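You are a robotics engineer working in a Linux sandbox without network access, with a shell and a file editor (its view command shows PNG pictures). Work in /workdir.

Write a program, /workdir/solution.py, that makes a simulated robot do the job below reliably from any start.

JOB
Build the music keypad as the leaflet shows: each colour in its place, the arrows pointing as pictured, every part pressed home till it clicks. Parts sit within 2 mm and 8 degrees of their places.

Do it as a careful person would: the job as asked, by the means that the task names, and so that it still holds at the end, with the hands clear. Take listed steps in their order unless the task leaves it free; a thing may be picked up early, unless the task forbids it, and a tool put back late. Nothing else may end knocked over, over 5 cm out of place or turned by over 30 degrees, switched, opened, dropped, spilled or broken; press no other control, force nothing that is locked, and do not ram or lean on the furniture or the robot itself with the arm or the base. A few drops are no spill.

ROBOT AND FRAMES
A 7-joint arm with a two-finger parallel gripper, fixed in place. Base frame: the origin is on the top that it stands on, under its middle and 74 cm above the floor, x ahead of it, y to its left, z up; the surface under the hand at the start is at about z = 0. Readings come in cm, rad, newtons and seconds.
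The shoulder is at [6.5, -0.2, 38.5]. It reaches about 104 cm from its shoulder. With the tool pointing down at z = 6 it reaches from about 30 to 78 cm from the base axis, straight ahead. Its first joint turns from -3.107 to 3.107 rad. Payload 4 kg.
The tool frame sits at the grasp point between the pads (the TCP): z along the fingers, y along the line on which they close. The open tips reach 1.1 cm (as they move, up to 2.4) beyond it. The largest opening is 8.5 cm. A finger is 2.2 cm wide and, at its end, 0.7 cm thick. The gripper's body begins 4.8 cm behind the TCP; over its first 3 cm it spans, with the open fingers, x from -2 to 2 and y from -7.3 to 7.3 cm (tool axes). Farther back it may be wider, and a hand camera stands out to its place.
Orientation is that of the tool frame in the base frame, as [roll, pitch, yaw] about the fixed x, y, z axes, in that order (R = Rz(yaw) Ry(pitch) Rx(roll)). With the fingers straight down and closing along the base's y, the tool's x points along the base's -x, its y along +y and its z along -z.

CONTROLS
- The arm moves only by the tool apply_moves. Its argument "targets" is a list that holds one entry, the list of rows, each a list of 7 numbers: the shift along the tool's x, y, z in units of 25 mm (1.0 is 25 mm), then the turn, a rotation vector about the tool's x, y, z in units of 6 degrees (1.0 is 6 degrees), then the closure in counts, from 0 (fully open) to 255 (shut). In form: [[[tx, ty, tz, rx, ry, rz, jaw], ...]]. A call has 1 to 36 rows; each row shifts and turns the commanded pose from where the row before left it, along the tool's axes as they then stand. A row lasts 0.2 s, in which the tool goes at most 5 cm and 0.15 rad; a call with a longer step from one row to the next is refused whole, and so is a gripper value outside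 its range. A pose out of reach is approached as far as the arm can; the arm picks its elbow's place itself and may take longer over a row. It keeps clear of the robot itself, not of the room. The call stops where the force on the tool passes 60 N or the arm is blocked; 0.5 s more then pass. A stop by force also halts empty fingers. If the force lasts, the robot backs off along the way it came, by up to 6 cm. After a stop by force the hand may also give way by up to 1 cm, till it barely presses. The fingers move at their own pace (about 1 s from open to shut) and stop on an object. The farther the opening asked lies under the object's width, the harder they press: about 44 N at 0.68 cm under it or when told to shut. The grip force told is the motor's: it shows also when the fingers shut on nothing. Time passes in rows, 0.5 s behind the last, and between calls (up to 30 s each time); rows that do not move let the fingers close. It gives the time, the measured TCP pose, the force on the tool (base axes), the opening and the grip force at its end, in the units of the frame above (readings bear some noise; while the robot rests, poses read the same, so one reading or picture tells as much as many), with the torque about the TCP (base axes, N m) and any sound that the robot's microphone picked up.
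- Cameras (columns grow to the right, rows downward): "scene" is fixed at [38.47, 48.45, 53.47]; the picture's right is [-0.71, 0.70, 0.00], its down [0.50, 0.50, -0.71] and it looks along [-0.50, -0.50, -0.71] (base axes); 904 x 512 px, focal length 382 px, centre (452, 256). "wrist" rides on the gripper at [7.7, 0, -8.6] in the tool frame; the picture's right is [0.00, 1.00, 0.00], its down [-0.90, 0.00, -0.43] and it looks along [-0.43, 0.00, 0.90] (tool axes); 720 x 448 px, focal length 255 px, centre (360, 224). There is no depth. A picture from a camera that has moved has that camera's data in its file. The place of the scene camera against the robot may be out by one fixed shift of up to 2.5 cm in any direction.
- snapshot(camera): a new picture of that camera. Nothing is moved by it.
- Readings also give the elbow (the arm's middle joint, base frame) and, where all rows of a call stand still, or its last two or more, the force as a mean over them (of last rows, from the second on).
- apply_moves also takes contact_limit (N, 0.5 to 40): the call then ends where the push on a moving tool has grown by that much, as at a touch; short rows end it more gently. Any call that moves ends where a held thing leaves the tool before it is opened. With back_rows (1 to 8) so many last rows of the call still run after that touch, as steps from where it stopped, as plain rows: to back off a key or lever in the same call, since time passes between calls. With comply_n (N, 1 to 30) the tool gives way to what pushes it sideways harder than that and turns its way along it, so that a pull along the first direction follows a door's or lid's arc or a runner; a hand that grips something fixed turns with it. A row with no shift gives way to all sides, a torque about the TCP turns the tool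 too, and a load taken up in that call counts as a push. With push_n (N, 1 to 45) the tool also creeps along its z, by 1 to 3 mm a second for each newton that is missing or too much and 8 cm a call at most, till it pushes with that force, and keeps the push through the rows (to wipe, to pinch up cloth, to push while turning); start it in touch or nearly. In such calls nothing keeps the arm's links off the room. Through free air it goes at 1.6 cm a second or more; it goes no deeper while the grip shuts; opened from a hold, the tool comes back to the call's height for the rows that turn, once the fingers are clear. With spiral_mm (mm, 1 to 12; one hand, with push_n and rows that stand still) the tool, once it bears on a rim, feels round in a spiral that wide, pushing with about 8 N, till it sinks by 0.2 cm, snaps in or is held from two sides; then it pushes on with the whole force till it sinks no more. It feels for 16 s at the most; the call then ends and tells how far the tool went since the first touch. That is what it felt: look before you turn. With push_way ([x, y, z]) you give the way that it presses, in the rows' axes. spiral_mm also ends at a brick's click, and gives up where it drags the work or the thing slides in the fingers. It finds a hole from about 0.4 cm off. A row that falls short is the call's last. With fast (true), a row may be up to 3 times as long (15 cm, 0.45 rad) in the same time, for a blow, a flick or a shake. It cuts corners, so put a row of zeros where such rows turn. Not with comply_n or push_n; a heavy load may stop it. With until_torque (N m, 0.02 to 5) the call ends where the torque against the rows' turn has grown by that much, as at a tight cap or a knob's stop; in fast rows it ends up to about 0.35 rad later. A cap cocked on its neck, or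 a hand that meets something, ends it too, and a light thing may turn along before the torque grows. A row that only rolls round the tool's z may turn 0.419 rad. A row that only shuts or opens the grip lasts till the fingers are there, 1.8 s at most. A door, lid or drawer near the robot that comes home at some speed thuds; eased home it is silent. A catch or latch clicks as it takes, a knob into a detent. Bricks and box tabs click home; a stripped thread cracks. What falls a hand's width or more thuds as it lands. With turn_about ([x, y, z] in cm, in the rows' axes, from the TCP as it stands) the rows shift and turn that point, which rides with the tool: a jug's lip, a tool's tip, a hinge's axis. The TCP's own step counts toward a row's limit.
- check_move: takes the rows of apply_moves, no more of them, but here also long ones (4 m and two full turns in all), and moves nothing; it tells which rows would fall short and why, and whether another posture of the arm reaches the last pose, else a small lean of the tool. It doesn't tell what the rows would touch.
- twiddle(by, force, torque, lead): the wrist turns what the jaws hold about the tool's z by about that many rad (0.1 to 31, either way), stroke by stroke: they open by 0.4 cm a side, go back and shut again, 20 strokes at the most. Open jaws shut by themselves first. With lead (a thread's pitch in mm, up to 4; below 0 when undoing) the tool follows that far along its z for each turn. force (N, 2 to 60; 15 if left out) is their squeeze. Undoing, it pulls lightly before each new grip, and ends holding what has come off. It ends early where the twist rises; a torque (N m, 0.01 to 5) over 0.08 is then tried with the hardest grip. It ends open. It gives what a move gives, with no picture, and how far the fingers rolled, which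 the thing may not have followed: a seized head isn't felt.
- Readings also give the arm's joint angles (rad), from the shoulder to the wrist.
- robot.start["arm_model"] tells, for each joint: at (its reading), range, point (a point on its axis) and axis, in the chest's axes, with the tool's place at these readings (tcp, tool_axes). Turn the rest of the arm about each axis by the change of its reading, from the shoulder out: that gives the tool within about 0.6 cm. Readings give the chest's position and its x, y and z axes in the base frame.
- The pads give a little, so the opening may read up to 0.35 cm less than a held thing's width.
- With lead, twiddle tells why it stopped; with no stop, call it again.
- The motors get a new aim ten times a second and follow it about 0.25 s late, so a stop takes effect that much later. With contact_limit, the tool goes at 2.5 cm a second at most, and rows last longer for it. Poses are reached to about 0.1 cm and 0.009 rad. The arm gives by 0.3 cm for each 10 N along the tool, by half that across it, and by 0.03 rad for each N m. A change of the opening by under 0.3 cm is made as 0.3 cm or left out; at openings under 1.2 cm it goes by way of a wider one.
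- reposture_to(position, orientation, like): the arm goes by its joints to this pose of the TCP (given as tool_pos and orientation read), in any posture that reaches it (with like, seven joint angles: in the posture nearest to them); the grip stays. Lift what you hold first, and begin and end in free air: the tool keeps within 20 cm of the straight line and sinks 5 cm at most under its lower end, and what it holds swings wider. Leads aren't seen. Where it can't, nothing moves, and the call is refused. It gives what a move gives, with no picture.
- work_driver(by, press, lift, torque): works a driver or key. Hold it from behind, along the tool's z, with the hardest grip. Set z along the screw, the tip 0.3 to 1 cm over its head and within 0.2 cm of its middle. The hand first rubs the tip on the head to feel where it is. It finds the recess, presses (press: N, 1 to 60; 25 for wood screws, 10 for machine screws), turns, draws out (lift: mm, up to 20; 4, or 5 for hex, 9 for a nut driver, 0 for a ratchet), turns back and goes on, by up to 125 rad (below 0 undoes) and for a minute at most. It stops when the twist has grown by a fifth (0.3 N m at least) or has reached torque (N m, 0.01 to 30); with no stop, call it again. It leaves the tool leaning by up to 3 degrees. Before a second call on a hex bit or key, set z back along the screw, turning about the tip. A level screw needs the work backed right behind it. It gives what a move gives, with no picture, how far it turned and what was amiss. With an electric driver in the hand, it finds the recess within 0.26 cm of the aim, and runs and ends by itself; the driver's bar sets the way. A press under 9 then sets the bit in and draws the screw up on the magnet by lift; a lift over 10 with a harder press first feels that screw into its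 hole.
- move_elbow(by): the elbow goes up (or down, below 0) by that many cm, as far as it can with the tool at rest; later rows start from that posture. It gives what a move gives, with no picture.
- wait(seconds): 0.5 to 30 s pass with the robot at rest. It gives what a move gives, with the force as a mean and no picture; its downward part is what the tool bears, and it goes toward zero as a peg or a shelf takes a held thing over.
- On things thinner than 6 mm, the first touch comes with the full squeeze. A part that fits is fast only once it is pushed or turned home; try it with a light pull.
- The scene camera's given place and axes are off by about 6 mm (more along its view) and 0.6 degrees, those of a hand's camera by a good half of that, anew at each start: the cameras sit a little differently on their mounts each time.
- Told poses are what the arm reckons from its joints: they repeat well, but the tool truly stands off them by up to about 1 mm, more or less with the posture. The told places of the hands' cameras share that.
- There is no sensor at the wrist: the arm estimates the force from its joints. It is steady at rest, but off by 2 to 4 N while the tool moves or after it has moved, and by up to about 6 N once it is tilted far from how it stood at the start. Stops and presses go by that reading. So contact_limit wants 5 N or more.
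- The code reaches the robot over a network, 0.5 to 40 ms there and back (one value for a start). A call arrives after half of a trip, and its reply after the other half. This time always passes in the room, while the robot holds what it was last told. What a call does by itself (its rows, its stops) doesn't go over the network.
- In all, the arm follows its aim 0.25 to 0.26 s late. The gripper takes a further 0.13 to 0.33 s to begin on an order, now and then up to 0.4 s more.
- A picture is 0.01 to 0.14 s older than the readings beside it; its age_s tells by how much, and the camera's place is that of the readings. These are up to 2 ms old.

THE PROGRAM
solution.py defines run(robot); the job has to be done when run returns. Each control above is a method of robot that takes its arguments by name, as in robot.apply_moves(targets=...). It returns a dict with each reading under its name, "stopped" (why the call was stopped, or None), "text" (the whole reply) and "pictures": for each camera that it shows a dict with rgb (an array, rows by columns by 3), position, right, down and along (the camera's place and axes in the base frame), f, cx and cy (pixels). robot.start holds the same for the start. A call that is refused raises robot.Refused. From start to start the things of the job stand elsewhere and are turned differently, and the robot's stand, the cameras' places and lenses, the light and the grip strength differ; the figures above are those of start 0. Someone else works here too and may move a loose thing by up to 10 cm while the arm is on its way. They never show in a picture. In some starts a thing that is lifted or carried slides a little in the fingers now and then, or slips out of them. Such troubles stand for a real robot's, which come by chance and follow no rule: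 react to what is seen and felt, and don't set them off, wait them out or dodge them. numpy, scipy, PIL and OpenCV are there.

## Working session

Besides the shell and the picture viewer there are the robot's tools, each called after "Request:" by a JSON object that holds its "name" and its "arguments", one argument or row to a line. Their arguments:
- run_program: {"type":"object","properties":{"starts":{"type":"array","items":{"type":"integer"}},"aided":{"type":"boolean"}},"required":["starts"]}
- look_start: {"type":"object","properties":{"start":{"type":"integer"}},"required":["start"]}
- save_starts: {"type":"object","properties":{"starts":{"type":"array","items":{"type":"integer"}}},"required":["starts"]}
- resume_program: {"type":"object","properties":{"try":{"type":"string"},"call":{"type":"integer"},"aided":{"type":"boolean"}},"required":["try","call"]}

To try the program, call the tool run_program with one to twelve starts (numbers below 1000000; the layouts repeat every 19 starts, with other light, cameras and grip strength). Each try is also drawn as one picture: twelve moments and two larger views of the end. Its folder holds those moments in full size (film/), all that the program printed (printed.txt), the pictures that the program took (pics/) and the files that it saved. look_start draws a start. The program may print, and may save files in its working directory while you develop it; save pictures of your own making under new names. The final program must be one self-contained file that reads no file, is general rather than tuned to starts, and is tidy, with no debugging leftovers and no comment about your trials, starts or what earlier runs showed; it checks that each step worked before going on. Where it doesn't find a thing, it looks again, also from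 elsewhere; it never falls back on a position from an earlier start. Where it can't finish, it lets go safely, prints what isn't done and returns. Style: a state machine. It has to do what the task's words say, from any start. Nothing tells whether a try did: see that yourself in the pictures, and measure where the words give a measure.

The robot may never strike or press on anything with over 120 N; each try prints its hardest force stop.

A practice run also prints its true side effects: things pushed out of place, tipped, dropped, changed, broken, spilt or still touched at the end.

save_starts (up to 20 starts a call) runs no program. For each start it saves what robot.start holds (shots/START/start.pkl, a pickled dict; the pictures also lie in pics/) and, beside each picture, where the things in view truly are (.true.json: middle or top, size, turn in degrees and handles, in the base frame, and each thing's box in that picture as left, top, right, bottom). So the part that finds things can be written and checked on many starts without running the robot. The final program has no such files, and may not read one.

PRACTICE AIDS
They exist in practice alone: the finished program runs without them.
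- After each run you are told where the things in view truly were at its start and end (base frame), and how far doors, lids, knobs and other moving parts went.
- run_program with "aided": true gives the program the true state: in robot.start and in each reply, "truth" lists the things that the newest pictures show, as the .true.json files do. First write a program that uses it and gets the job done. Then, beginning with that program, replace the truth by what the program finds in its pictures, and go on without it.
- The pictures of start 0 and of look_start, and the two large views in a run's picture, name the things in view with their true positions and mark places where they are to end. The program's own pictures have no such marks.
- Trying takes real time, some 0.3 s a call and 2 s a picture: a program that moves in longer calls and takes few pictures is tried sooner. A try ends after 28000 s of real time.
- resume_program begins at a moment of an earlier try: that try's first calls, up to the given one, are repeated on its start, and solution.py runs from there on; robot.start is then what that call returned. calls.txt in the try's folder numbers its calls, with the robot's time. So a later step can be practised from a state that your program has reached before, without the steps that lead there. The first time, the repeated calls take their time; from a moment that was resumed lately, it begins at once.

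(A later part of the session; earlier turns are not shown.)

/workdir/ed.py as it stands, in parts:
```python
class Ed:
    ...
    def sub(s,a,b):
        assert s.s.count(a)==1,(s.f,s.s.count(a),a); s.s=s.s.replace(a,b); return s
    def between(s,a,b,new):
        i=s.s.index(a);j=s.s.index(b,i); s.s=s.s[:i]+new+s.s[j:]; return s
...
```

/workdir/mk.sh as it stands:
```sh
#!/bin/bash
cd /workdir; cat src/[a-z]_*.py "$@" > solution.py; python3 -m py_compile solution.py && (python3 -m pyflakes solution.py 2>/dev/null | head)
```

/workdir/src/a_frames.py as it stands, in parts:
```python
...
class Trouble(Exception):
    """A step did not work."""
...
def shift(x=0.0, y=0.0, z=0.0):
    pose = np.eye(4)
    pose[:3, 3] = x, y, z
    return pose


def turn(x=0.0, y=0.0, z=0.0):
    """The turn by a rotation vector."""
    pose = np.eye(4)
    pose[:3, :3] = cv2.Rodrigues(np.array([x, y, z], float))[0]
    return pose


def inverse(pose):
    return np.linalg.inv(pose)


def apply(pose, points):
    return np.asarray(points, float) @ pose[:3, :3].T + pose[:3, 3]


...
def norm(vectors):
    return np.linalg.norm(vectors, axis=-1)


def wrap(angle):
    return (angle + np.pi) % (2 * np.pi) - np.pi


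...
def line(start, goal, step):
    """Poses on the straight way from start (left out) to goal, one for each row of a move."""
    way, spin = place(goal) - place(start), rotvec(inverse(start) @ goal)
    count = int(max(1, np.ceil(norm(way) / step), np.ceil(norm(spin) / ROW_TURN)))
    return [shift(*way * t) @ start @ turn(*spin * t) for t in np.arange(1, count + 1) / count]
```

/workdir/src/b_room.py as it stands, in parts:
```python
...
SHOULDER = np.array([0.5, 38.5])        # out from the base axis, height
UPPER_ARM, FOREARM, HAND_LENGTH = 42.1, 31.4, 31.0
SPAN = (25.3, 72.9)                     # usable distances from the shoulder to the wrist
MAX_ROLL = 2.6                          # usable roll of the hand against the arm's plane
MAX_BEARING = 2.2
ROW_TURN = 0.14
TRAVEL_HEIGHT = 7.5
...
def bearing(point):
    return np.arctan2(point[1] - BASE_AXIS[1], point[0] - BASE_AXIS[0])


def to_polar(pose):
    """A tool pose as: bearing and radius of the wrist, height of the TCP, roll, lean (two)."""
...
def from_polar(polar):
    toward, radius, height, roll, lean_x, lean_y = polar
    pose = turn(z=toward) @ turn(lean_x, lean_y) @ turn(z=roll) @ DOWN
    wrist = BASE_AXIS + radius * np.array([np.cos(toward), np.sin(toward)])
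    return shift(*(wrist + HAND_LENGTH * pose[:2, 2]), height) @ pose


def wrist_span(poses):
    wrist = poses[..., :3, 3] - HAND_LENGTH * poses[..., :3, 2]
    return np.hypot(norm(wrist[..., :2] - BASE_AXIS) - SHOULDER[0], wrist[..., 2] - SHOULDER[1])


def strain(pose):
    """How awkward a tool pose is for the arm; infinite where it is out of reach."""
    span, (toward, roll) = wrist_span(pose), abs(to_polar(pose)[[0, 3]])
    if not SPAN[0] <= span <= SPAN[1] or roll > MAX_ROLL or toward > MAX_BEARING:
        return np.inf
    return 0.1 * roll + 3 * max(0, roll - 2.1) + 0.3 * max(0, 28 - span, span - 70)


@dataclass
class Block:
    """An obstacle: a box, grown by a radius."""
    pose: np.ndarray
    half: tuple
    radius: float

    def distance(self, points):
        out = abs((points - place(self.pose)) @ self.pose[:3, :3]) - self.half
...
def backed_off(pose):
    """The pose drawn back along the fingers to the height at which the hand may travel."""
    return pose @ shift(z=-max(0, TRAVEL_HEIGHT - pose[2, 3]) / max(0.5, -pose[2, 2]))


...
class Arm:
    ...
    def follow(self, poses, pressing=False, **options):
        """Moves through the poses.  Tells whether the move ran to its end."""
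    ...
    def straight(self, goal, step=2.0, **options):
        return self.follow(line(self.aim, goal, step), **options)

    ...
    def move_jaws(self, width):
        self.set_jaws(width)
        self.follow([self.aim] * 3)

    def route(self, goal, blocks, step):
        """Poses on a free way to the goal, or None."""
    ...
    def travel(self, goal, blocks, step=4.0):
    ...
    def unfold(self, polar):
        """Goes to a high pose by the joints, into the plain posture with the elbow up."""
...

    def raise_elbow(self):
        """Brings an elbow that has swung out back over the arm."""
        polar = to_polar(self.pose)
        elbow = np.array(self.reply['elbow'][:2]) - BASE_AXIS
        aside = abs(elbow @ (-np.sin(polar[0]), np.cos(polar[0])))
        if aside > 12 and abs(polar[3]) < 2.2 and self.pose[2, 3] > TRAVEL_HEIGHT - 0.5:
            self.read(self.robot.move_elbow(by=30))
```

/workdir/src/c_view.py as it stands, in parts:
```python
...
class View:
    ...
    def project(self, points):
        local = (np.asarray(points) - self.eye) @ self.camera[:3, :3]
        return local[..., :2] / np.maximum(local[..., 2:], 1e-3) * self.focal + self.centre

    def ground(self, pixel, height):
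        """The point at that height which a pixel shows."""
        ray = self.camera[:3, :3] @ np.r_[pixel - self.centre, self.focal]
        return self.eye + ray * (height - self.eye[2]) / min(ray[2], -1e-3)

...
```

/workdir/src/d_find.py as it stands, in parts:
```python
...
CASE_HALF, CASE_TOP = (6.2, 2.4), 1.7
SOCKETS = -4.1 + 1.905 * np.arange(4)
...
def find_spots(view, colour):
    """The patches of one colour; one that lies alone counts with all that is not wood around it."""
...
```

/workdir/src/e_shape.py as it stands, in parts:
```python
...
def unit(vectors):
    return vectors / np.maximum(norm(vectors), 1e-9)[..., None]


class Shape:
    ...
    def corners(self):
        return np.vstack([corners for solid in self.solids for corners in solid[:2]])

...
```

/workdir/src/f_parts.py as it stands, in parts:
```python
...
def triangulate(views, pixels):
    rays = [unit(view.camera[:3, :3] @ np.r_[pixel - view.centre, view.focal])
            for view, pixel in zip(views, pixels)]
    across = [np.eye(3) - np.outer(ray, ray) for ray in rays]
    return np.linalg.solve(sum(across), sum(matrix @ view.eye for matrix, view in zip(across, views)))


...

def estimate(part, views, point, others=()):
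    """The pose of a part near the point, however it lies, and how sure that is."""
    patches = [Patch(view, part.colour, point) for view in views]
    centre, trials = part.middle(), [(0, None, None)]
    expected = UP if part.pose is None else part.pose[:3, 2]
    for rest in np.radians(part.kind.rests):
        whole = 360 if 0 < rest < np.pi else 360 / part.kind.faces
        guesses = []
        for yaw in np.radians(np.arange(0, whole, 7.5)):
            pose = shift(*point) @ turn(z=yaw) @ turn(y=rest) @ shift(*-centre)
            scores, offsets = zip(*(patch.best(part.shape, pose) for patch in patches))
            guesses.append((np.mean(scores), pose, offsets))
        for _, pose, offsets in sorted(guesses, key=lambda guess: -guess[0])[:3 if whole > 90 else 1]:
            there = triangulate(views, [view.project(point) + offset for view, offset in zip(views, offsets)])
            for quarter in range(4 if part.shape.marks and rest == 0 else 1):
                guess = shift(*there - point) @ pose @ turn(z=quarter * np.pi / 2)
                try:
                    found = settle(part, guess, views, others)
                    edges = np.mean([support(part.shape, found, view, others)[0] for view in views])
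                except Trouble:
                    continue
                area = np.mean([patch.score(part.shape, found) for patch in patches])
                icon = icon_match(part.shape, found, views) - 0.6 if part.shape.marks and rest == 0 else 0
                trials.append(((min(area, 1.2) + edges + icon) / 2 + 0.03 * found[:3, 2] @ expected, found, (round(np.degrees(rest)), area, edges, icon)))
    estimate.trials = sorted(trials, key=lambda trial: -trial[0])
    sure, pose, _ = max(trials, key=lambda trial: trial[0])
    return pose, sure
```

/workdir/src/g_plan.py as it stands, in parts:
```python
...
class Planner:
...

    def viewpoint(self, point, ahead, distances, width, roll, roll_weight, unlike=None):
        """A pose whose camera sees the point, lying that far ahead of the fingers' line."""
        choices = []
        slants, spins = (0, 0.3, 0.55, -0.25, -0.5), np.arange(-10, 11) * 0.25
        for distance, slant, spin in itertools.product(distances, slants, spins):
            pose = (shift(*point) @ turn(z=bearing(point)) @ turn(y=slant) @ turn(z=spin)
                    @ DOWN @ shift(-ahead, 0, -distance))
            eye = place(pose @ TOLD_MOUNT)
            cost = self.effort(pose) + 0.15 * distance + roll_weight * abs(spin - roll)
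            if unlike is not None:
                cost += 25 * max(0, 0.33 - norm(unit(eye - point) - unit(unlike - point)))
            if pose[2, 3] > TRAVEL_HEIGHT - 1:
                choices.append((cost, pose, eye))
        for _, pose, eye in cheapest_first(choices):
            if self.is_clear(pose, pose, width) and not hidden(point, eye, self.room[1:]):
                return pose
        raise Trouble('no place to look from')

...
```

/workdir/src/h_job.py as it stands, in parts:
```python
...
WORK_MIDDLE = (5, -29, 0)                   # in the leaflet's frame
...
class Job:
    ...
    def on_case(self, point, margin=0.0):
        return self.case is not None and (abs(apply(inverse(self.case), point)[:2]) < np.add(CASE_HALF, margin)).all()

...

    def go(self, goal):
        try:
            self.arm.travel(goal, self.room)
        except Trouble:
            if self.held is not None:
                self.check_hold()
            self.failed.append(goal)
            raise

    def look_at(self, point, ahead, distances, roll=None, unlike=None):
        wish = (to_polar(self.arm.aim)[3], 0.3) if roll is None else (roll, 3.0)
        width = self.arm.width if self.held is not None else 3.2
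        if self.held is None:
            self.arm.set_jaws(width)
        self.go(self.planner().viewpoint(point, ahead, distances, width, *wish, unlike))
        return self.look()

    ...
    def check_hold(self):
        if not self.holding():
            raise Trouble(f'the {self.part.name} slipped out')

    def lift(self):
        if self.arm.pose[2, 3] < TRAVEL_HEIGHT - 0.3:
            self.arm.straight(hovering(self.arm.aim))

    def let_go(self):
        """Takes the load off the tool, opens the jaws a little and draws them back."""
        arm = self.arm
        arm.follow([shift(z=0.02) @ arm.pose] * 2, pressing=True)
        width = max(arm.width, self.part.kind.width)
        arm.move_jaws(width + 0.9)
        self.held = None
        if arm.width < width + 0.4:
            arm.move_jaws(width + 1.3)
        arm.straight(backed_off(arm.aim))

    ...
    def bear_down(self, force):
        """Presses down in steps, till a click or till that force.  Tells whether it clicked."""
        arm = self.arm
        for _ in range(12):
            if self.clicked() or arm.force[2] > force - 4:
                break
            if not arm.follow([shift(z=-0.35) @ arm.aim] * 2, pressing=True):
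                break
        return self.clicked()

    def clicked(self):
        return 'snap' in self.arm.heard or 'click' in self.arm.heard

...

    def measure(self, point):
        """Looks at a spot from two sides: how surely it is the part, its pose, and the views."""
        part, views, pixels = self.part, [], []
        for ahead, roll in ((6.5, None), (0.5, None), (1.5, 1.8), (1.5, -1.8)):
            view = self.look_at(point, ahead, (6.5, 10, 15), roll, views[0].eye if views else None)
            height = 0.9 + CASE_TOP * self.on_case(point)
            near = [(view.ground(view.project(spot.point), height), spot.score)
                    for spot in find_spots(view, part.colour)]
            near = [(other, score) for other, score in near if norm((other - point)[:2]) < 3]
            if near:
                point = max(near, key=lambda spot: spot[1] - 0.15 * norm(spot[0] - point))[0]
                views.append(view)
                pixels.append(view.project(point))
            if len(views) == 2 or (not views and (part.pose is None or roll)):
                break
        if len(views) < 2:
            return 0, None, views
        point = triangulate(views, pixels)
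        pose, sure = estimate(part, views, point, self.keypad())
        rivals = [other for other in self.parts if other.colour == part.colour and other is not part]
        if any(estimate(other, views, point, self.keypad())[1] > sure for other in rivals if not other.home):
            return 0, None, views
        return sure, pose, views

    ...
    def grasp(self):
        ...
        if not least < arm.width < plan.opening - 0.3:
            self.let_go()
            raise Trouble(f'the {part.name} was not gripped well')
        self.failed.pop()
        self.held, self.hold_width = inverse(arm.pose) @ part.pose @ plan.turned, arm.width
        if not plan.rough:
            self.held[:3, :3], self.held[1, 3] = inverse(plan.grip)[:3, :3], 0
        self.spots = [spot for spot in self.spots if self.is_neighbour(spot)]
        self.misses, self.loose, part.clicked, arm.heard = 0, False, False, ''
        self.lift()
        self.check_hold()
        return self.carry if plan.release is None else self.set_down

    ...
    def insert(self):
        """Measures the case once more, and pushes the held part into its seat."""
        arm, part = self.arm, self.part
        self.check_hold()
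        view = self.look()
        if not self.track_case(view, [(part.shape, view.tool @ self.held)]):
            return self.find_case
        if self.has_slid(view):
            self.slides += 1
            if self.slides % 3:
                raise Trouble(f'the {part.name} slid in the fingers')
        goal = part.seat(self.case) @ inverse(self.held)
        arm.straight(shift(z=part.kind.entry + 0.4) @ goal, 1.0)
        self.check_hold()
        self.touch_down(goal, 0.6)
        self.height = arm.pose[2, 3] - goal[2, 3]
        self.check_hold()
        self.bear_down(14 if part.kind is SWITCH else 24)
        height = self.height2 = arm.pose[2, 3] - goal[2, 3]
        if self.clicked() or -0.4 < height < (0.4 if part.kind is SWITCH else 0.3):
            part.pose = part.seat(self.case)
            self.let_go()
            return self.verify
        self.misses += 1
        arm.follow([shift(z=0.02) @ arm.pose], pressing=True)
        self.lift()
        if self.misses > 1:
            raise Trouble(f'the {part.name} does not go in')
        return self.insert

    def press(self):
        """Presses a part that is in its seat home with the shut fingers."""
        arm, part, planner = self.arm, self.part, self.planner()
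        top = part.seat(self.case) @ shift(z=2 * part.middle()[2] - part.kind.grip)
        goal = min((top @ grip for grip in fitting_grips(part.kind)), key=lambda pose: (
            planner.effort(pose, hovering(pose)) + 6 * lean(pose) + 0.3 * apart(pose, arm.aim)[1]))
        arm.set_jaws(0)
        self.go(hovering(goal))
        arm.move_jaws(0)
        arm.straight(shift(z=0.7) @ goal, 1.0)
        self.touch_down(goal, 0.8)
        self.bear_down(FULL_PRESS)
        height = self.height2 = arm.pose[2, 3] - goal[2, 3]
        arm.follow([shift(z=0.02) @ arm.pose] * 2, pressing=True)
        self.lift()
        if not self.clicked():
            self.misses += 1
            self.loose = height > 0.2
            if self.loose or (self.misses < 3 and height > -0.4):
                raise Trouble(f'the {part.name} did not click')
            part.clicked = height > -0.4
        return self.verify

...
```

```bash
cd /workdir && cp -r src src_023 && cat > /tmp/e.py <<'EOF'
from ed import Ed
with Ed('b_room.py') as e:
    e.between('def strain(pose):','@dataclass\nclass Block','''def strain(pose):
    """How awkward a tool pose is for the arm; infinite where it is out of reach."""
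    span, (toward, radius, _, roll, _, _) = wrist_span(pose), to_polar(pose)
    if not SPAN[0] <= span <= SPAN[1] or abs(roll) > MAX_ROLL or abs(toward) > MAX_BEARING:
        return np.inf
    rise = pose[2, 3] - HAND_LENGTH * pose[2, 2] - SHOULDER[1]
    pitch = np.arctan2(radius - SHOULDER[0], rise) + np.arccos(
        (FOREARM ** 2 + span ** 2 - UPPER_ARM ** 2) / (2 * FOREARM * span))
    bent, aside, along = (turn(y=-pitch) @ turn(z=-toward) @ pose)[:3, 2]      # against the forearm
    twist = abs(roll) + 0.85 * np.arctan2(abs(aside), abs(bent) + 0.15)
    if along < np.cos(MAX_BEND) or twist > MAX_ROLL + 0.2:
        return np.inf
    return 0.1 * abs(roll) + 3 * max(0, twist - 2.1) + 0.3 * max(0, 28 - span, span - 70)


''')
    e.sub("MAX_BEARING = 2.2\n","MAX_BEND = 1.97                         # usable bend of the wrist\nMAX_BEARING = 2.2\n")
    e.sub('''    def raise_elbow(self):''','''    def twisted(self):
        return abs(wrap(self.reply['joint angles'][4])) > 2.0

    def untwist(self, toward, blocks):
        """Turns a flipped wrist back, at a high pose where it is stretched and hardly swings."""
        polar = [toward, 27, 22, np.clip(to_polar(self.aim)[3], -MAX_ROLL, MAX_ROLL), 0, -0.4]
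        self.follow(self.route(from_polar(polar), blocks, 4.0) or [])
        if self.pose[2, 3] > 15:
            self.unfold(polar)

    def raise_elbow(self):''')
with Ed('g_plan.py') as e:
    e.sub("roll, roll_weight, unlike=None):","roll, roll_weight, unlike=()):")
    e.sub('''            if unlike is not None:
                cost += 25 * max(0, 0.33 - norm(unit(eye - point) - unit(unlike - point)))''','''            for view in unlike:
                cost += 25 * max(0, 0.33 - norm(unit(eye - point) - unit(view.eye - point)))''')
with Ed('f_parts.py') as e:
    e.sub('''def estimate(part, views, point, others=()):''','''def sunk(part, pose, case):
    """How deep the part would reach into the table or into the case, the sockets aside."""
    x, y, z = apply(inverse(case) @ pose, part.shape.corners()).T
    off_socket = np.maximum(abs(x[:, None] - SOCKETS).min(1), abs(y)) - 0.75
    inside = np.min([CASE_HALF[0] - abs(x), CASE_HALF[1] - abs(y), CASE_TOP - z, 3 * off_socket], 0)
    return max(0, inside.max(), -z.min())


def estimate(part, views, point, others):''')
    e.sub('''trials.append(((min(area, 1.2) + edges + icon) / 2 + 0.03''','''trials.append(((min(area, 1.2) + edges + icon) / 2 - 0.4 * max(0, sunk(part, found, others[0][1]) - 0.2) + 0.03''')
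with Ed('h_job.py') as e:
    e.between('    def go(self, goal):','    def look_at(','''    def go(self, goal):
        """Travels to the goal; where the arm falls short, once more from its plain posture."""
        for again in (False, True):
            if again or self.arm.twisted():
                self.arm.untwist(bearing(apply(self.leaflet, WORK_MIDDLE)), self.room)
            try:
                return self.arm.travel(goal, self.room)
            except Trouble:
                if self.held is not None:
                    self.check_hold()
                if again or self.arm.reply['stopped']:
                    self.failed.append(goal)
                    raise

''')
    e.sub("roll=None, unlike=None):","roll=None, unlike=()):")
    e.sub('''opens the jaws a little and draws them back."""''','''opens the jaws a little and lifts them."""''')
    e.sub('''            arm.move_jaws(width + 1.3)
        arm.straight(backed_off(arm.aim))''','''            arm.move_jaws(width + 1.3)
        self.lift()''')
    e.sub('''            if self.clicked() or arm.force[2] > force - 4:''','''            if arm.force[2] > (8 if self.clicked() else force - 4):''')
    e.between('    def measure(self, point):','        point = triangulate(views, pixels)','''    def measure(self, point):
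        """Looks at a spot from three sides: how surely it is the part, its pose, and the views."""
        part, views, pixels = self.part, [], []
        roll = to_polar(self.arm.aim)[3]
        side = 1 if roll > 0 else -1
        for ahead, roll in ((6.5, None), (0.5, None), (0.5, roll - 1.5 * side), (1.5, -2.2 * side),
                            (1.5, 2.2 * side)):
            view = self.look_at(point, ahead, (6.5, 10, 15), roll, views)
            height = 0.9 + CASE_TOP * self.on_case(point)
            near = [(view.ground(view.project(spot.point), height), spot.score)
                    for spot in find_spots(view, part.colour)]
            near = [(other, score) for other, score in near if norm((other - point)[:2]) < 3]
            if near:
                point = max(near, key=lambda spot: spot[1] - 0.15 * norm(spot[0] - point))[0]
                views.append(view)
                pixels.append(view.project(point))
            if len(views) == 3 or (not views and (part.pose is None or roll)):
                break
        if len(views) < 2:
            return 0, None, views
''')
    e.sub('''        self.misses, self.loose, part.clicked, arm.heard = 0, False, False, ''
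        self.lift()
''','''        self.misses, self.loose, part.clicked, arm.heard = 0, False, False, ''
        free = shift(z=1) @ arm.aim
        arm.follow([free, *line(free, backed_off(free), 2.0)])
''')
    e.between('''            self.loose = height > 0.2''','''        return self.verify

    def verify''','''            self.loose = height > 0.2 or self.misses > 1
            raise Trouble(f'the {part.name} did not click')
''')
EOF
python3 /tmp/e.py 2>&1 || PYTHONPATH=. python3 /tmp/e.py; cat src/dev_run.py src/dev_t.py src/dev_drop.py; ls runs | tail -12; ls -la runs/021_start5 runs/023*; cat t10.py; nproc
```

```text
import pickle, time, traceback
class Spy:
    def __init__(s, robot):
        s.r = robot; s.truth = {}; s.Refused = robot.Refused; s.start = robot.start; s.n = 0; s.pics = []; s.maxf = 0; s.upd(robot.start)
    def upd(s, r):
        for t in (r.get('truth') or []): s.truth[t['name'].replace('key ', '').replace('volume ', '')] = t
    def __getattr__(s, k):
        def call(**kw):
            s.n += 1
            r = getattr(s.r, k)(**kw); s.upd(r)
            if k == 'snapshot':
                s.last = dict(r['pictures'][kw['camera']]); s.last['rgb'] = cv2.imencode('.jpg', s.last['rgb'], [cv2.IMWRITE_JPEG_QUALITY, 99, cv2.IMWRITE_JPEG_SAMPLING_FACTOR, cv2.IMWRITE_JPEG_SAMPLING_FACTOR_444])[1]
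                if 'heard' in r['text']: log('     snapshot heard', r['text'][-80:])
                return r
            if 'contact_force' in r: s.maxf = max(s.maxf, norm(np.array(r['contact_force'])))
            if k != 'move_elbow' and (r.get('stopped') or 'heard' in r['text'] or 'reach' in r['text'] or (k == 'apply_moves' and norm(np.array(r['contact_force'])) > 6)):
                st = r.get('stopped') or ''
                log('     #%d' % s.n, r.get('tool_pos'), r.get('contact_force'), r.get('grip_width'), 'touch' if 'changed by as much' in st else st[:90], *[l for l in r['text'].splitlines() if 'heard' in l or 'reach' in l])
            return r
        return call
LOG = open('log.txt', 'w')
np.set_printoptions(suppress=True, linewidth=200, precision=2)
def log(*a):
    print(*[round(float(x), 2) if isinstance(x, (float, np.floating)) else x for x in a], file=LOG, flush=True)
SUM = []
class Dev(Job):
    def picture(self):
        v = Job.picture(self); sp = self.robot
        sp.pics.append(dict(pic=sp.last, n=sp.n, state=self.state, part=self.part and self.part.name, held=self.held, case=self.case, pose=self.part and self.part.pose, mount=self.mount, wood=self.wood, width=v.width, truth=dict(sp.truth), home=[p.name for p in self.parts if p.home], leaflet=self.leaflet))
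        return v
    def has_slid(self, view):
        r = Job.has_slid(self, view); t = self.robot.truth.get(self.part.name)
        log('  inhand', r, *self.seen, 'w', self.hold_width, self.arm.width, 'true', self.terr(view.tool @ self.held, view.tool), t and t['tilt'])
        return r
    def measure(self, point):
        r = Job.measure(self, point); log('  measure', point, r[0], r[1] is not None and np.degrees(tilt(r[1]))); return r
    def seen_in_seat(self, part, view):
        r = Job.seen_in_seat(self, part, view); log('  share', part.name, r, *self.share, 'case', self.sure, place(self.case)); return r
    def terr(self, pose, tool):
        t = self.robot.truth.get(self.part.name)
        if not t: return ''
        return tool[:3, :3].T @ (apply(pose, self.part.middle()) - t['centre'])
    def restore(self):
        L = pickle.load(open(f'/workdir/runs/{RESUME[0]}/log.pkl', 'rb')); now = [e for e in L if e['n'] > RESUME[1]][0]
        self.mount, self.wood, self.leaflet, self.case, self.calibrated = now['mount'], now['wood'], now['leaflet'], now['case'], True
        self.room = [TABLE, *STAND, *leaflet_blocks(self.leaflet)]
        for p in self.parts: p.home = p.clicked = p.name in now['home']
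        for e in L:
            if e['n'] <= RESUME[1] and e['held'] is None:
                p = dict(e['pic']); p['rgb'] = cv2.imdecode(p['rgb'], 1); v = View(p, e['width']); v.set_mount(self.mount); v.mask_hand(6); v.sort_colours(self.wood)
                if e['state'] == 'survey': self.overviews.append(v)
                self.note_spots(v)
        self.arm.set_jaws(self.arm.width); self.robot.n = RESUME[1]
        return self.next_part
def sp_t(self):
    t = self.robot.truth.get(self.part.name); return t and (t['centre'], t['tilt'])
def wrapstate(name):
    f = getattr(Job, name)
    def g(self):
        if name == 'survey' and RESUME: return self.restore()
        self.state = name; log(name, '#%d' % self.robot.n, self.part and self.part.name, 't', self.arm.reply['t'])
        try:
            r = HOOK[name](self) if name in HOOK else None
            r = r or f(self)
        except (Trouble, self.robot.Refused) as e: log('  TROUBLE', e, getattr(self, 'sure', ''), self.part and sp_t(self)); SUM.append(f'{name}:{e}'); raise
        if name == 'survey': log('  votes', self.votes, len(self.overviews), place(self.leaflet), np.degrees(heading(self.leaflet)))
        if name == 'calibrate': log('  ', place(self.mount), np.round(self.errors, 2), place(self.case))
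        if name == 'seek': log('  sure', self.sure, place(self.part.pose), 'tilt', np.degrees(tilt(self.part.pose)), self.terr(self.part.pose, np.eye(4)), sp_t(self))
        if name == 'choose' and r == self.grasp: log('  pick', to_polar(self.plan.pick(self.part.pose)), 'to', to_polar(self.plan.release if self.plan.release is not None else self.part.seat(self.case) @ self.plan.grip), 'FIT' if self.plan.release is None else 'ROUGH' if self.plan.rough else 'MOVE', self.plan.opening)
        if name == 'grasp': log('  w', self.hold_width, 'held', place(self.held), 'sure', self.sure)
        if name == 'insert' and r != self.find_case:
            log('   case', self.sure, 'height', self.height, self.height2, '->', r.__name__)
            if r != self.verify: SUM.append(f'{self.part.name}>{r.__name__}')
        if name == 'press': log('  height', self.height2)
        if name == 'set_down': SUM.append(f'{self.part.name} set down')
        return r
    g.__name__ = name; setattr(Dev, name, g)
HOOK = {}; RESUME = None
for n in 'survey find_case calibrate seek choose grasp carry insert press verify set_down recover put_aside inspect give_up'.split(): wrapstate(n)
def run(robot):
    sp = Spy(robot); job = Dev(sp); t = time.process_time()
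    try: job.run()
    except Exception: traceback.print_exc(); log(traceback.format_exc())
    import collections; print(dict(collections.Counter(s for s in SUM if ':' not in s)), 'calls', sp.n, 'pics', len(sp.pics), 't', job.arm.reply['t'], 'cpu', round(time.process_time() - t), 'maxf', round(sp.maxf))
    pickle.dump(sp.pics, open('log.pkl', 'wb'))
RESUME = ('021_start5', 28); SEED = 1
COUNT = dict(blue=1, red=2, yellow=1, green=1, teal=3, pink=2, orange=2)
MAX_TROUBLES = 12
RNG = np.random.default_rng(SEED); DROPS = {}
def drop(self):
    p = self.part; DROPS[p.name] = DROPS.get(p.name, 0) + 1
    if DROPS[p.name] <= COUNT.get(p.colour if p.colour != 'grey' else p.name, 0):
        off = self.case[:3, :3] @ np.r_[RNG.uniform(-1, 1, 2) * RNG.choice([0.3, 1.0, 2.0]), 0]
        c = place(self.arm.aim @ self.held)
        self.arm.straight(shift(*c + off) @ turn(*RNG.uniform(-1, 1, 3) * RNG.choice([0.1, 0.3])) @ shift(*-c) @ self.arm.aim)
        self.arm.move_jaws(3.0); self.arm.move_jaws(0); self.robot.snapshot(camera='wrist')
        t = self.robot.truth.get(p.name); log('DROP', p.name, t and apply(inverse(self.case), t['centre']), t and t['tilt'])
HOOK['insert'] = drop
017_start7
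018_start0
018_start12
018_start3
019_start3
020_start3
021_start1
021_start3
021_start5
021_start8
022_start5
023_start5
runs/021_start5:
total 12108
drwxr-xr-x  2 agent agent     4096 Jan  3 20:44 .
drwxr-xr-x 49 agent agent     4096 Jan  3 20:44 ..
-rw-r--r--  1 agent agent     6562 Jan  1  1970 calls.txt
-rw-r--r--  1 agent agent  1253258 Jan  1  1970 film.png
-rw-r--r--  1 agent agent 11021553 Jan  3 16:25 log.pkl
-rw-r--r--  1 agent agent     9929 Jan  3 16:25 log.txt
-rw-r--r--  1 agent agent       91 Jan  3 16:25 printed.txt
-rw-r--r--  1 agent agent    87749 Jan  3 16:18 solution.py

runs/023_start5:
total 34092
drwxr-xr-x  2 agent agent     4096 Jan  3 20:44 .
drwxr-xr-x 49 agent agent     4096 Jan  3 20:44 ..
-rw-r--r--  1 agent agent    25917 Jan  1  1970 calls.txt
-rw-r--r--  1 agent agent  1240646 Jan  1  1970 film.png
-rw-r--r--  1 agent agent 33491835 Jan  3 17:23 log.pkl
-rw-r--r--  1 agent agent    40037 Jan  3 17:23 log.txt
-rw-r--r--  1 agent agent     1303 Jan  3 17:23 printed.txt
-rw-r--r--  1 agent agent    90564 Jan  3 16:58 solution.py
# replays every 'measure' of some runs (pairs of seek pictures) through the estimator
from data import *
S=build()
def prep(e,run=None):
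    v=runview(S,run,e);P=S.leaflet_parts();seated=[(p.shape,p.seat(e['case'])) for p in P if p.name in e['home']]
    v.mask_keypad(e['case'],seated);return v,[p for p in P if p.name==e['part']][0],[(S.CASE,e['case'])]+seated
if __name__=='__main__':
  for run in sys.argv[1:]:
    L=runlog(run)
    for i,e in enumerate(L[:-1]):
        if e['state']=='seek' and L[i+1]['state']=='grasp':
            (v0,p,o),(v1,_,_)=prep(L[i-1]),prep(e);t=e['truth'][p.name];c=np.array(t['centre'])
            sp=[min(S.find_spots(v,p.colour),key=lambda s:np.linalg.norm(s.point-c),default=None) for v in (v0,v1)]
            pt=S.triangulate([v0,v1],[v.project(s.point) for v,s in zip((v0,v1),sp)])
            pose,sure=S.estimate(p,[v0,v1],pt,o)
            n=sum(s.score>0.08 for col in S.HUES for s in S.find_spots(v0,col) if S.on_table(e['leaflet'],s.point))
            print(run[4:],p.name[:8],t['tilt'],round(np.degrees(S.tilt(pose))),round(sure,2),(S.apply(pose,p.middle())-c).round(2),[round(float(s.score),2) for s in sp],n)
2
```

```bash
cd /workdir && diff src_023/h_job.py src/h_job.py | tail -22; cat runs/023_start5/printed.txt; grep -n -B12 -A6 "did not click" runs/023_start5/log.txt | cut -c1-170 | head -70; ./mk.sh src/dev_run.py
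```

```text
>         roll = to_polar(self.arm.aim)[3]
>         side = 1 if roll > 0 else -1
>         for ahead, roll in ((6.5, None), (0.5, None), (0.5, roll - 1.5 * side), (1.5, -2.2 * side),
>                             (1.5, 2.2 * side)):
>             view = self.look_at(point, ahead, (6.5, 10, 15), roll, views)
397c405
<             if len(views) == 2 or (not views and (part.pose is None or roll)):
---
>             if len(views) == 3 or (not views and (part.pose is None or roll)):
458c466,467
<         self.lift()
---
>         free = shift(z=1) @ arm.aim
>         arm.follow([free, *line(free, backed_off(free), 2.0)])
513,516c522,523
<             self.loose = height > 0.2
<             if self.loose or (self.misses < 3 and height > -0.4):
<                 raise Trouble(f'the {part.name} did not click')
<             part.clicked = height > -0.4
---
>             self.loose = height > 0.2 or self.misses > 1
>             raise Trouble(f'the {part.name} did not click')
insert: the blue switch slipped out
insert: the red switch slipped out
insert: the red switch slipped out
choose: no way to take the red switch
choose: no way to take the red switch
press: the red switch did not click
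press: the red switch did not click
insert: the yellow switch slipped out
insert: the green switch slipped out
grasp: the arm did not get there
insert: the teal cap slipped out
grasp: the arm did not get there
seek: the arm did not get there
seek: the arm did not get there
seek: the arm did not get there
seek: the arm did not get there
insert: the teal cap slipped out
seek: the arm did not get there
seek: the arm did not get there
insert: the teal cap slipped out
insert: the pink cap slipped out
insert: the pink cap slipped out
insert: the orange cap slipped out
carry: the arm did not get there
carry: the arm did not get there
grasp: the arm did not get there
seek: the arm did not get there
grasp: the arm did not get there
grasp: the arm did not get there
carry: the arm did not get there
insert: the orange cap slipped out
The keypad is built.
{'blue switch set down': 3, 'red switch set down': 6, 'yellow switch set down': 2, 'green switch set down': 2, 'teal cap set down': 8, 'pink cap set down': 2, 'orange cap set down': 8} calls 1096 pics 215 t 1697.7 cpu 183 maxf 54
156-     #267 [24.71, 22.67, 4.28] [1.3, -1.5, 9.4] 1.56 
157-     #268 [24.66, 22.66, 4.17] [-1.2, -2.0, 17.2] 1.56 
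158-   case 0.84 height 0.44 0.33 -> verify
159-verify #271 red switch t 427.3
160-  share red switch True [0.73 1.  ] [-0.1  -0.06  0.  ] case 0.83 [26.43 22.38 -0.02]
161-press #273 red switch t 428.8
162-     #277 [24.67, 22.6, 5.35] [-0.1, -1.6, 1.6] 0.0 touch
163-     #278 [24.67, 22.61, 5.32] [-0.6, -2.2, 9.0] 0.0 
164-     #279 [24.68, 22.64, 5.28] [-1.1, -3.1, 19.6] 0.0 
165-     #280 [24.68, 22.64, 5.28] [-1.6, -3.7, 27.6] 0.0 
166-     #281 [24.69, 22.64, 5.27] [-3.0, -2.8, 35.5] 0.0 
167-     #282 [24.69, 22.64, 5.26] [-3.6, -3.7, 46.2] 0.0 
168:  TROUBLE the red switch did not click 0.83 ([24.2, 22.7, 2.1], 21)
169-recover #284 red switch t 440.3
170-seek #284 red switch t 440.3
171-  measure [24.1 22.8  0.9] 0.86 0.46
172-  sure 0.86 [24.16 22.65  1.26] tilt 0.46 [-0.03 -0.06  0.06] ([24.2, 22.7, 2.1], 21)
173-choose #290 red switch t 446.5
174-press #290 red switch t 446.5
175-     #294 [24.72, 22.59, 5.35] [-0.9, -0.4, 0.8] 0.0 touch
176-     #295 [24.72, 22.6, 5.31] [-1.4, -1.0, 7.9] 0.0 
177-     #296 [24.73, 22.62, 5.29] [-2.0, -1.8, 18.6] 0.0 
178-     #297 [24.73, 22.62, 5.28] [-2.4, -2.5, 26.8] 0.0 
179-     #298 [24.73, 22.62, 5.28] [-2.8, -3.2, 35.0] 0.0 
180-     #299 [24.73, 22.62, 5.27] [-3.2, -3.8, 45.6] 0.0 
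181-     #300 [24.73, 22.62, 5.26] [-3.7, -4.6, 53.7] 0.0 
182:  TROUBLE the red switch did not click 0.92 ([24.3, 22.7, 2.1], 21)
183-recover #302 red switch t 462.1
184-seek #302 red switch t 462.1
185-  measure [24.09 22.82  0.9 ] 0.81 32.96
186-  sure 0.81 [23.69 22.73  1.3 ] tilt 32.96 [-0.13 -0.03 -0.04] ([24.3, 22.7, 2.1], 21)
187-choose #308 red switch t 468.1
188-  pick [ 0.89 29.28  4.16 -0.89 -0.    0.  ] to [ 0.53 48.07  2.96  0.   -0.    0.  ] ROUGH 3.03
```

Request:
{"name": "run_program", "arguments": {
  "starts": [18,16,2,13,17,6],
  "aided": true
}}

```text
start 18: the program ran to its end; ended at 534 s after 406 calls; force stops 0; side effects: none; picture: runs/024_start18/film.png
truly, at the start (base frame, cm): keypad case middle [32.8, 31.6, 1.4], turned 12.0 degrees; blue key switch middle [17.8, 26.2, 0.9], turned 164.0 degrees; teal key cap middle [18.1, 22.7, 0.5], turned 90.0 degrees; red key switch middle [32.9, 23.4, 0.9], turned -94.0 degrees; white key cap middle [31.3, 10.3, 0.5], turned -161.0 degrees; yellow key switch middle [16.2, 13.1, 0.9], turned 22.0 degrees; pink key cap middle [56.8, 30.1, 0.5], turned -134.0 degrees; green key switch middle [30.2, 5.2, 0.9], turned -17.0 degrees; orange key cap middle [23.2, 31.8, 0.5], turned -52.0 degrees; volume knob middle [31.1, 16.5, 0.8], turned -14.0 degrees; keypad leaflet middle [26.9, 52.6, 13.3], turned -4.0 degrees; switch holder middle [8.7, 22.3, 0.4], turned 6.0 degrees
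truly, at the end (base frame, cm): keypad case middle [37.8, 29.1, 1.4], turned 14.0 degrees; teal key cap middle [33.8, 28.2, 2.9], turned 13.0 degrees; white key cap middle [35.7, 28.6, 2.9], turned 14.0 degrees; pink key cap middle [37.5, 29.1, 2.9], turned -166.0 degrees; orange key cap middle [39.4, 29.5, 2.9], turned 14.0 degrees; volume knob middle [42.1, 30.2, 2.5], turned -24.0 degrees; keypad leaflet middle [26.9, 52.6, 13.3], turned -4.0 degrees; switch holder middle [8.7, 22.3, 0.4], turned 6.0 degrees
grasp: the fingers met something
insert: the white cap slid in the fingers
grasp: the pink cap slipped out
insert: the knob slid in the fingers
The keypad is built.
{'yellow switch set down': 1, 'white cap set down': 2, 'knob set down': 1} calls 406 pics 109 t 533.6 cpu 42 maxf 28

start 16: the program ran to its end; ended at 445 s after 334 calls; force stops 0; side effects: none; picture: runs/024_start16/film.png
truly, at the start (base frame, cm): keypad case middle [34.9, 14.5, 1.4], turned 51.0 degrees; blue key switch middle [2.0, 23.4, 0.9], turned 19.0 degrees; teal key cap middle [48.0, 13.4, 0.5], turned 74.0 degrees; red key switch middle [43.2, 28.4, 0.9], turned 31.0 degrees; white key cap middle [50.4, 25.4, 0.5], turned 139.0 degrees; yellow key switch middle [45.5, 23.6, 0.9], turned -1.0 degrees; pink key cap middle [59.0, 26.5, 0.5], turned 122.0 degrees; green key switch middle [22.2, 34.0, 0.9], turned -51.0 degrees; orange key cap middle [52.6, 19.4, 0.5], turned 39.0 degrees; volume knob middle [30.6, 24.2, 0.8], turned 128.0 degrees; keypad leaflet middle [21.4, 52.6, 13.3], turned 9.0 degrees; switch holder middle [15.3, 22.7, 0.4], turned 3.0 degrees
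truly, at the end (base frame, cm): keypad case middle [34.9, 14.6, 1.4], turned 51.0 degrees; teal key cap middle [32.3, 11.4, 2.9], turned 51.0 degrees; white key cap middle [33.5, 12.9, 2.9], turned 50.0 degrees; pink key cap middle [34.8, 14.3, 2.9], turned 140.0 degrees; orange key cap middle [36.0, 15.8, 2.9], turned 51.0 degrees; volume knob middle [37.7, 18.0, 2.5], turned 133.0 degrees; switch holder middle [15.3, 22.7, 0.4], turned 3.0 degrees; keypad leaflet middle [21.4, 52.6, 13.3], turned 9.0 degrees
grasp: the blue switch is no longer where it was
The keypad is built.
{'blue switch set down': 2} calls 334 pics 88 t 445.1 cpu 35 maxf 34

start 2: the program ran to its end; ended at 3505 s after 3041 calls; force stops 0; side effects: none; picture: runs/024_start2/film.png
truly, at the start (base frame, cm): keypad case middle [45.3, 9.5, 1.4], turned -101.0 degrees; blue key switch middle [55.1, 16.2, 0.9], turned 66.0 degrees; teal key cap middle [50.8, 24.3, 0.5], turned 26.0 degrees; red key switch middle [13.4, 27.0, 0.9], turned -18.0 degrees; white key cap middle [59.2, 23.5, 0.5], turned -156.0 degrees; yellow key switch middle [34.7, 11.6, 0.9], turned 84.0 degrees; pink key cap middle [49.4, 19.7, 0.5], turned -37.0 degrees; green key switch middle [24.8, -1.2, 0.9], turned -138.0 degrees; orange key cap middle [29.6, 20.0, 0.5], turned 161.0 degrees; volume knob middle [56.7, -3.4, 0.8], turned -173.0 degrees; keypad leaflet middle [29.4, 44.0, 13.3], turned 6.0 degrees; switch holder middle [19.1, 14.5, 0.4], turned -2.0 degrees
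truly, at the end (base frame, cm): keypad case middle [45.3, 9.6, 1.4], turned -101.0 degrees; blue key switch middle [46.0, 13.6, 1.8], turned -11.0 degrees; teal key cap middle [46.0, 13.6, 2.9], turned -101.0 degrees; red key switch middle [45.7, 11.8, 1.8], turned 169.0 degrees; white key cap middle [45.7, 11.8, 2.9], turned -101.0 degrees; yellow key switch middle [45.3, 9.9, 1.8], turned -11.0 degrees; pink key cap middle [45.3, 9.9, 2.9], turned 169.0 degrees; orange key cap middle [45.0, 8.0, 2.9], turned -101.0 degrees; volume knob middle [54.1, 2.0, 1.1], turned -177.0 degrees; switch holder middle [19.1, 14.5, 0.4], turned -2.0 degrees
insert: the red switch slid in the fingers
insert: the red switch slid in the fingers
insert: the green switch slid in the fingers
insert: the green switch slid in the fingers
insert: the pink cap slid in the fingers
carry: the orange cap slipped out
insert: the orange cap slid in the fingers
insert: the orange cap slid in the fingers
carry: the knob slipped out
seek: no place to look from
seek: no place to look from
seek: no place to look from
seek: no place to look from
seek: no place to look from
seek: no place to look from
seek: no place to look from
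seek: no place to look from
seek: no place to look from
seek: no place to look from
seek: no place to look from
seek: no place to look from
seek: no place to look from
seek: no place to look from
seek: no place to look from
seek: no place to look from
seek: no place to look from
seek: no place to look from
seek: no place to look from
seek: no place to look from
seek: no place to look from
seek: no place to look from
seek: no place to look from
seek: no place to look from
Not fitted: knob
{'red switch set down': 2, 'green switch set down': 2, 'pink cap set down': 1, 'orange cap set down': 2} calls 3041 pics 1399 t 3504.7 cpu 437 maxf 30

start 13: the program ran to its end; ended at 424 s after 324 calls; force stops 0; side effects: none; picture: runs/024_start13/film.png
truly, at the start (base frame, cm): keypad case middle [39.6, 34.5, 1.4], turned -116.0 degrees; blue key switch middle [46.4, 27.8, 0.9], turned 98.0 degrees; teal key cap middle [47.1, 13.4, 0.5], turned 59.0 degrees; red key switch middle [44.5, 20.2, 0.9], turned 3.0 degrees; white key cap middle [49.8, 30.3, 0.5], turned 38.0 degrees; yellow key switch middle [53.0, 23.8, 0.9], turned -97.0 degrees; pink key cap middle [54.0, 35.9, 0.5], turned -88.0 degrees; green key switch middle [66.6, 34.8, 0.9], turned -15.0 degrees; orange key cap middle [60.4, 50.9, 0.5], turned -118.0 degrees; volume knob middle [50.7, 49.8, 0.8], turned 36.0 degrees; switch holder middle [34.4, 18.0, 0.4], turned 49.0 degrees
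truly, at the end (base frame, cm): keypad case middle [39.6, 34.5, 1.4], turned -116.0 degrees; teal key cap middle [41.5, 38.2, 2.9], turned -116.0 degrees; white key cap middle [40.6, 36.5, 2.9], turned -117.0 degrees; pink key cap middle [39.8, 34.8, 2.9], turned -26.0 degrees; orange key cap middle [38.9, 33.1, 2.9], turned -116.0 degrees; volume knob middle [37.7, 30.6, 2.5], turned 53.0 degrees; switch holder middle [34.4, 18.0, 0.4], turned 49.0 degrees; keypad leaflet middle [22.2, 47.8, 13.3], turned 60.0 degrees
The keypad is built.
{'white cap set down': 1} calls 324 pics 87 t 424.1 cpu 32 maxf 21

start 17: the program ran to its end; ended at 1386 s after 870 calls; force stops 0; side effects: none; picture: runs/024_start17/film.png
truly, at the start (base frame, cm): keypad case middle [56.5, 45.5, 1.4], turned 120.0 degrees; blue key switch middle [30.5, 47.0, 0.9], turned 9.0 degrees; teal key cap middle [41.0, 32.5, 0.5], turned -173.0 degrees; red key switch middle [49.1, 36.4, 0.9], turned 145.0 degrees; white key cap middle [60.4, 14.1, 0.5], turned 166.0 degrees; yellow key switch middle [48.5, 30.7, 0.9], turned -93.0 degrees; pink key cap middle [72.7, 24.4, 0.5], turned -166.0 degrees; green key switch middle [59.1, 20.6, 0.9], turned 37.0 degrees; orange key cap middle [44.7, 42.1, 0.5], turned -37.0 degrees; volume knob middle [58.4, 30.7, 0.8], turned 124.0 degrees; switch holder middle [31.7, 32.0, 0.4], turned 2.0 degrees
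truly, at the end (base frame, cm): keypad case middle [56.5, 45.6, 1.4], turned 120.0 degrees; blue key switch middle [58.5, 42.0, 1.8], turned 30.0 degrees; teal key cap middle [58.5, 42.0, 2.9], turned 120.0 degrees; red key switch middle [57.6, 43.7, 1.8], turned 30.0 degrees; white key cap middle [57.6, 43.7, 2.9], turned 120.0 degrees; yellow key switch middle [56.6, 45.3, 1.8], turned 30.0 degrees; pink key cap middle [56.6, 45.3, 2.9], turned -60.0 degrees; green key switch middle [55.7, 47.0, 1.8], turned 120.0 degrees; volume knob middle [58.4, 30.7, 0.8], turned 124.0 degrees; switch holder middle [31.7, 32.0, 0.4], turned 2.0 degrees; keypad leaflet middle [49.2, 64.4, 13.3], turned 4.0 degrees
insert: the blue switch slid in the fingers
insert: the blue switch slid in the fingers
grasp: the red switch is no longer where it was
set_down: the red switch slipped out
set_down: the red switch slipped out
insert: the red switch slid in the fingers
insert: the red switch does not go in
insert: the red switch slid in the fingers
find_case: the case is not in sight
find_case: the orange cap slipped out
seek: the orange cap is not in sight
seek: the orange cap is not in sight
seek: the orange cap is not in sight
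seek: the orange cap is not in sight
seek: the orange cap is not in sight
Not fitted: orange cap, knob
{'blue switch set down': 2, 'red switch set down': 6, 'red switch>insert': 1} calls 870 pics 313 t 1385.5 cpu 115 maxf 38

start 6: the program ran to its end; ended at 455 s after 338 calls; force stops 0; side effects: none; picture: runs/024_start6/film.png
truly, at the start (base frame, cm): keypad case middle [34.0, -22.0, 1.4], turned -75.0 degrees; blue key switch middle [19.2, -38.4, 0.9], turned 54.0 degrees; teal key cap middle [3.5, -26.7, 0.5], turned 17.0 degrees; red key switch middle [23.0, -37.2, 0.9], turned -85.0 degrees; white key cap middle [20.5, -23.1, 0.5], turned -48.0 degrees; yellow key switch middle [14.6, -29.6, 0.9], turned 13.0 degrees; pink key cap middle [8.6, -49.7, 0.5], turned -144.0 degrees; green key switch middle [6.8, -36.1, 0.9], turned -142.0 degrees; orange key cap middle [19.9, -47.1, 0.5], turned -164.0 degrees; volume knob middle [31.5, -43.0, 0.8], turned 16.0 degrees
truly, at the end (base frame, cm): keypad case middle [34.1, -22.0, 1.4], turned -75.0 degrees; teal key cap middle [33.1, -18.1, 2.9], turned -75.0 degrees; white key cap middle [33.5, -19.9, 2.9], turned -75.0 degrees; pink key cap middle [34.0, -21.7, 2.9], turned -165.0 degrees; orange key cap middle [34.5, -23.6, 2.9], turned -76.0 degrees; volume knob middle [35.2, -26.3, 2.5], turned -8.0 degrees; switch holder middle [18.8, -14.0, 0.4], turned -89.0 degrees; keypad leaflet middle [50.6, -26.9, 13.3], turned -89.0 degrees
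grasp: the green switch was not gripped well
The keypad is built.
{'green switch set down': 2} calls 338 pics 88 t 454.6 cpu 36 maxf 20
```

```bash
cd /workdir && ls -la runs/024_start2 runs/024_start17 | grep pkl; grep -n -B8 -A40 "TROUBLE the knob slipped" runs/024_start2/log.txt | cut -c1-170; echo; grep -n -B14 -A24 "TROUBLE the case is not" runs/024_start17/log.txt | cut -c1-170
```

```text
-rw-r--r--  1 agent agent 59039572 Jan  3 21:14 log.pkl
-rw-r--r--  1 agent agent 235692780 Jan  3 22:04 log.pkl
1427-  measure [57.42 -3.78  0.9 ] 0.79 0.0
1428-  sure 0.79 [56.8  -3.52 -0.  ] tilt 0.0 [ 0.1  -0.12 -0.  ] ([56.7, -3.4, 0.8], 0)
1429-choose #2736 knob t 3081.2
1430-  pick [-0.07 51.37  2.9   0.07 -0.   -0.  ] to [ 0.12 38.74  4.56 -1.88  0.    0.  ] FIT 3.5
1431-grasp #2736 knob t 3081.2
1432-  w 2.16 held [-0.38  0.    2.87] sure 0.65
1433-carry #2742 knob t 3089.5
1434-     #2743 [52.2, 0.6, 7.58] [0.2, -1.1, 0.7] 0.0 stopped in row 6: the held thing left the tool; the commanded pose is now the measured one
1435:  TROUBLE the knob slipped out 0.65 ([54.1, 2.0, 1.1], 86)
1436-recover #2743 knob t 3091.1
1437-seek #2743 knob t 3091.1
1438-  measure [54.1   2.05  0.9 ] 0.42 90.27
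1439-  measure [41.85  5.83  0.9 ] 0.09 89.96
1440-  measure [42.87  4.37  0.9 ] 0 False
1441-  measure [45.1   3.73  0.9 ] 0.13 89.84
1442-  measure [ 29.49 -11.81   0.9 ] 0 False
1443-  measure [45.7  35.22  0.9 ] 0 False
1444-  measure [49.05 19.44  0.9 ] 0 False
1445-  measure [46.03  5.58  0.9 ] 0 False
1446-  measure [32.84 34.41  0.9 ] 0 False
1447-  measure [44.56 12.85  0.9 ] 0 False
1448-  measure [10.7   5.49  0.9 ] 0 False
1449-  measure [29.05 -6.93  0.9 ] 0 False
1450-  measure [ 21.09 -17.39   0.9 ] 0 False
1451-  TROUBLE no place to look from 0.65 ([54.1, 2.0, 1.1], 86)
1452-recover #2835 knob t 3222.4
1453-seek #2836 knob t 3223.3
1454-  measure [53.87  1.39  0.9 ] 0.41 89.83
1455-  measure [42.45  5.59  0.9 ] 0.04 89.9
1456-  measure [45.97  3.34  0.9 ] 0.19 89.72
1457-  measure [14.34 31.64  0.9 ] 0 False
1458-  measure [50.22 13.35  0.9 ] 0 False
1459-  measure [-3.33 21.75  0.9 ] 0 False
1460-  measure [50.03  3.27  0.9 ] 0 False
1461-  TROUBLE no place to look from 0.65 ([54.1, 2.0, 1.1], 86)
1462-recover #2892 knob t 3316.4
1463-seek #2893 knob t 3317.4
1464-  measure [53.95  1.98  0.9 ] 0.38 89.62
1465-  measure [44.53  3.68  0.9 ] 0.13 90.35
1466-  measure [42.98  4.37  0.9 ] 0 False
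1467-  TROUBLE no place to look from 0.65 ([54.1, 2.0, 1.1], 86)
1468-recover #2914 knob t 3344.8
1469-seek #2914 knob t 3344.8
1470-  measure [54.41  1.19  0.9 ] 0.4 90.38
1471-  TROUBLE no place to look from 0.65 ([54.1, 2.0, 1.1], 86)
1472-recover #2920 knob t 3352.0
1473-seek #2920 knob t 3352.0
1474-  measure [53.85  2.41  0.9 ] 0.41 90.4
1475-  TROUBLE no place to look from 0.65 ([54.1, 2.0, 1.1], 86)

240-grasp #495 yellow switch t 765.9
241-  w 1.55 held [-0.42  0.    2.96] sure 0.57
242-carry #501 yellow switch t 775.8
243-insert #502 yellow switch t 779.7
244-find_case #503 yellow switch t 779.7
245-carry #507 yellow switch t 782.9
246-insert #508 yellow switch t 784.6
247-  inhand False [-0.06  0.01  0.  ] 0.66 w 1.55 1.55 true [ 0.02  0.04 -0.03] 1
248-     #511 [56.46, 45.74, 4.19] [-0.9, 2.0, 1.4] 1.55 touch
249-     #512 [56.46, 45.74, 4.19] [-3.0, 0.3, 5.7] 1.55 
250-     #513 [56.46, 45.74, 4.18] [-6.0, -2.4, 12.4] 1.55 
251-   case 0.5 height 0.33 0.32 -> verify
252-verify #516 yellow switch t 793.1
253-find_case #518 yellow switch t 794.6
254:  TROUBLE the case is not in sight 0.46 ([56.7, 45.3, 1.9], 0)
255-recover #559 yellow switch t 873.2
256-seek #559 yellow switch t 873.2
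257-  measure [56.57 45.47  0.9 ] 0.78 1.26
258-  sure 0.78 [56.69 45.33  1.24] tilt 1.26 [-0.01  0.05  0.24] ([56.7, 45.3, 1.9], 0)
259-choose #567 yellow switch t 881.1
260-press #567 yellow switch t 881.1
261-     #571 [56.44, 45.91, 5.28] [0.1, 3.8, 2.8] 0.0 touch
262-     #572 [56.44, 45.91, 5.26] [-0.3, 4.2, 7.0] 0.0 
263-     #573 [56.45, 45.94, 5.24] [-2.1, 1.8, 11.7] 0.0 
264-     #574 [56.5, 45.95, 5.2] [-3.0, 1.1, 15.4] 0.0 
265-     #575 [56.46, 45.89, 5.11] [-4.9, -1.3, 19.6] 0.0  heard: snap
266-  height -0.01
267-verify #577 yellow switch t 895.6
268-  share yellow switch True [0.75 1.  ] [-0.05  0.03  0.01] case 0.51 [56.51 45.58 -0.01]
269-seek #579 green switch t 897.3
270-  measure [59.15 20.71  0.9 ] 0.75 0.0
271-  sure 0.75 [59.1  20.71  0.01] tilt 0.0 [-0.    0.11  0.01] ([59.1, 20.6, 0.9], 0)
272-choose #585 green switch t 905.5
273-  pick [ 0.37 57.42  2.99  0.27 -0.   -0.  ] to [ 0.76 68.49  3.87  1.33 -0.   -0.  ] FIT 2.86
274-grasp #585 green switch t 905.5
275-  w 1.55 held [-0.44  0.    2.98] sure 0.73
276-carry #591 green switch t 915.0
277-insert #592 green switch t 917.9
278-find_case #593 green switch t 917.9
```

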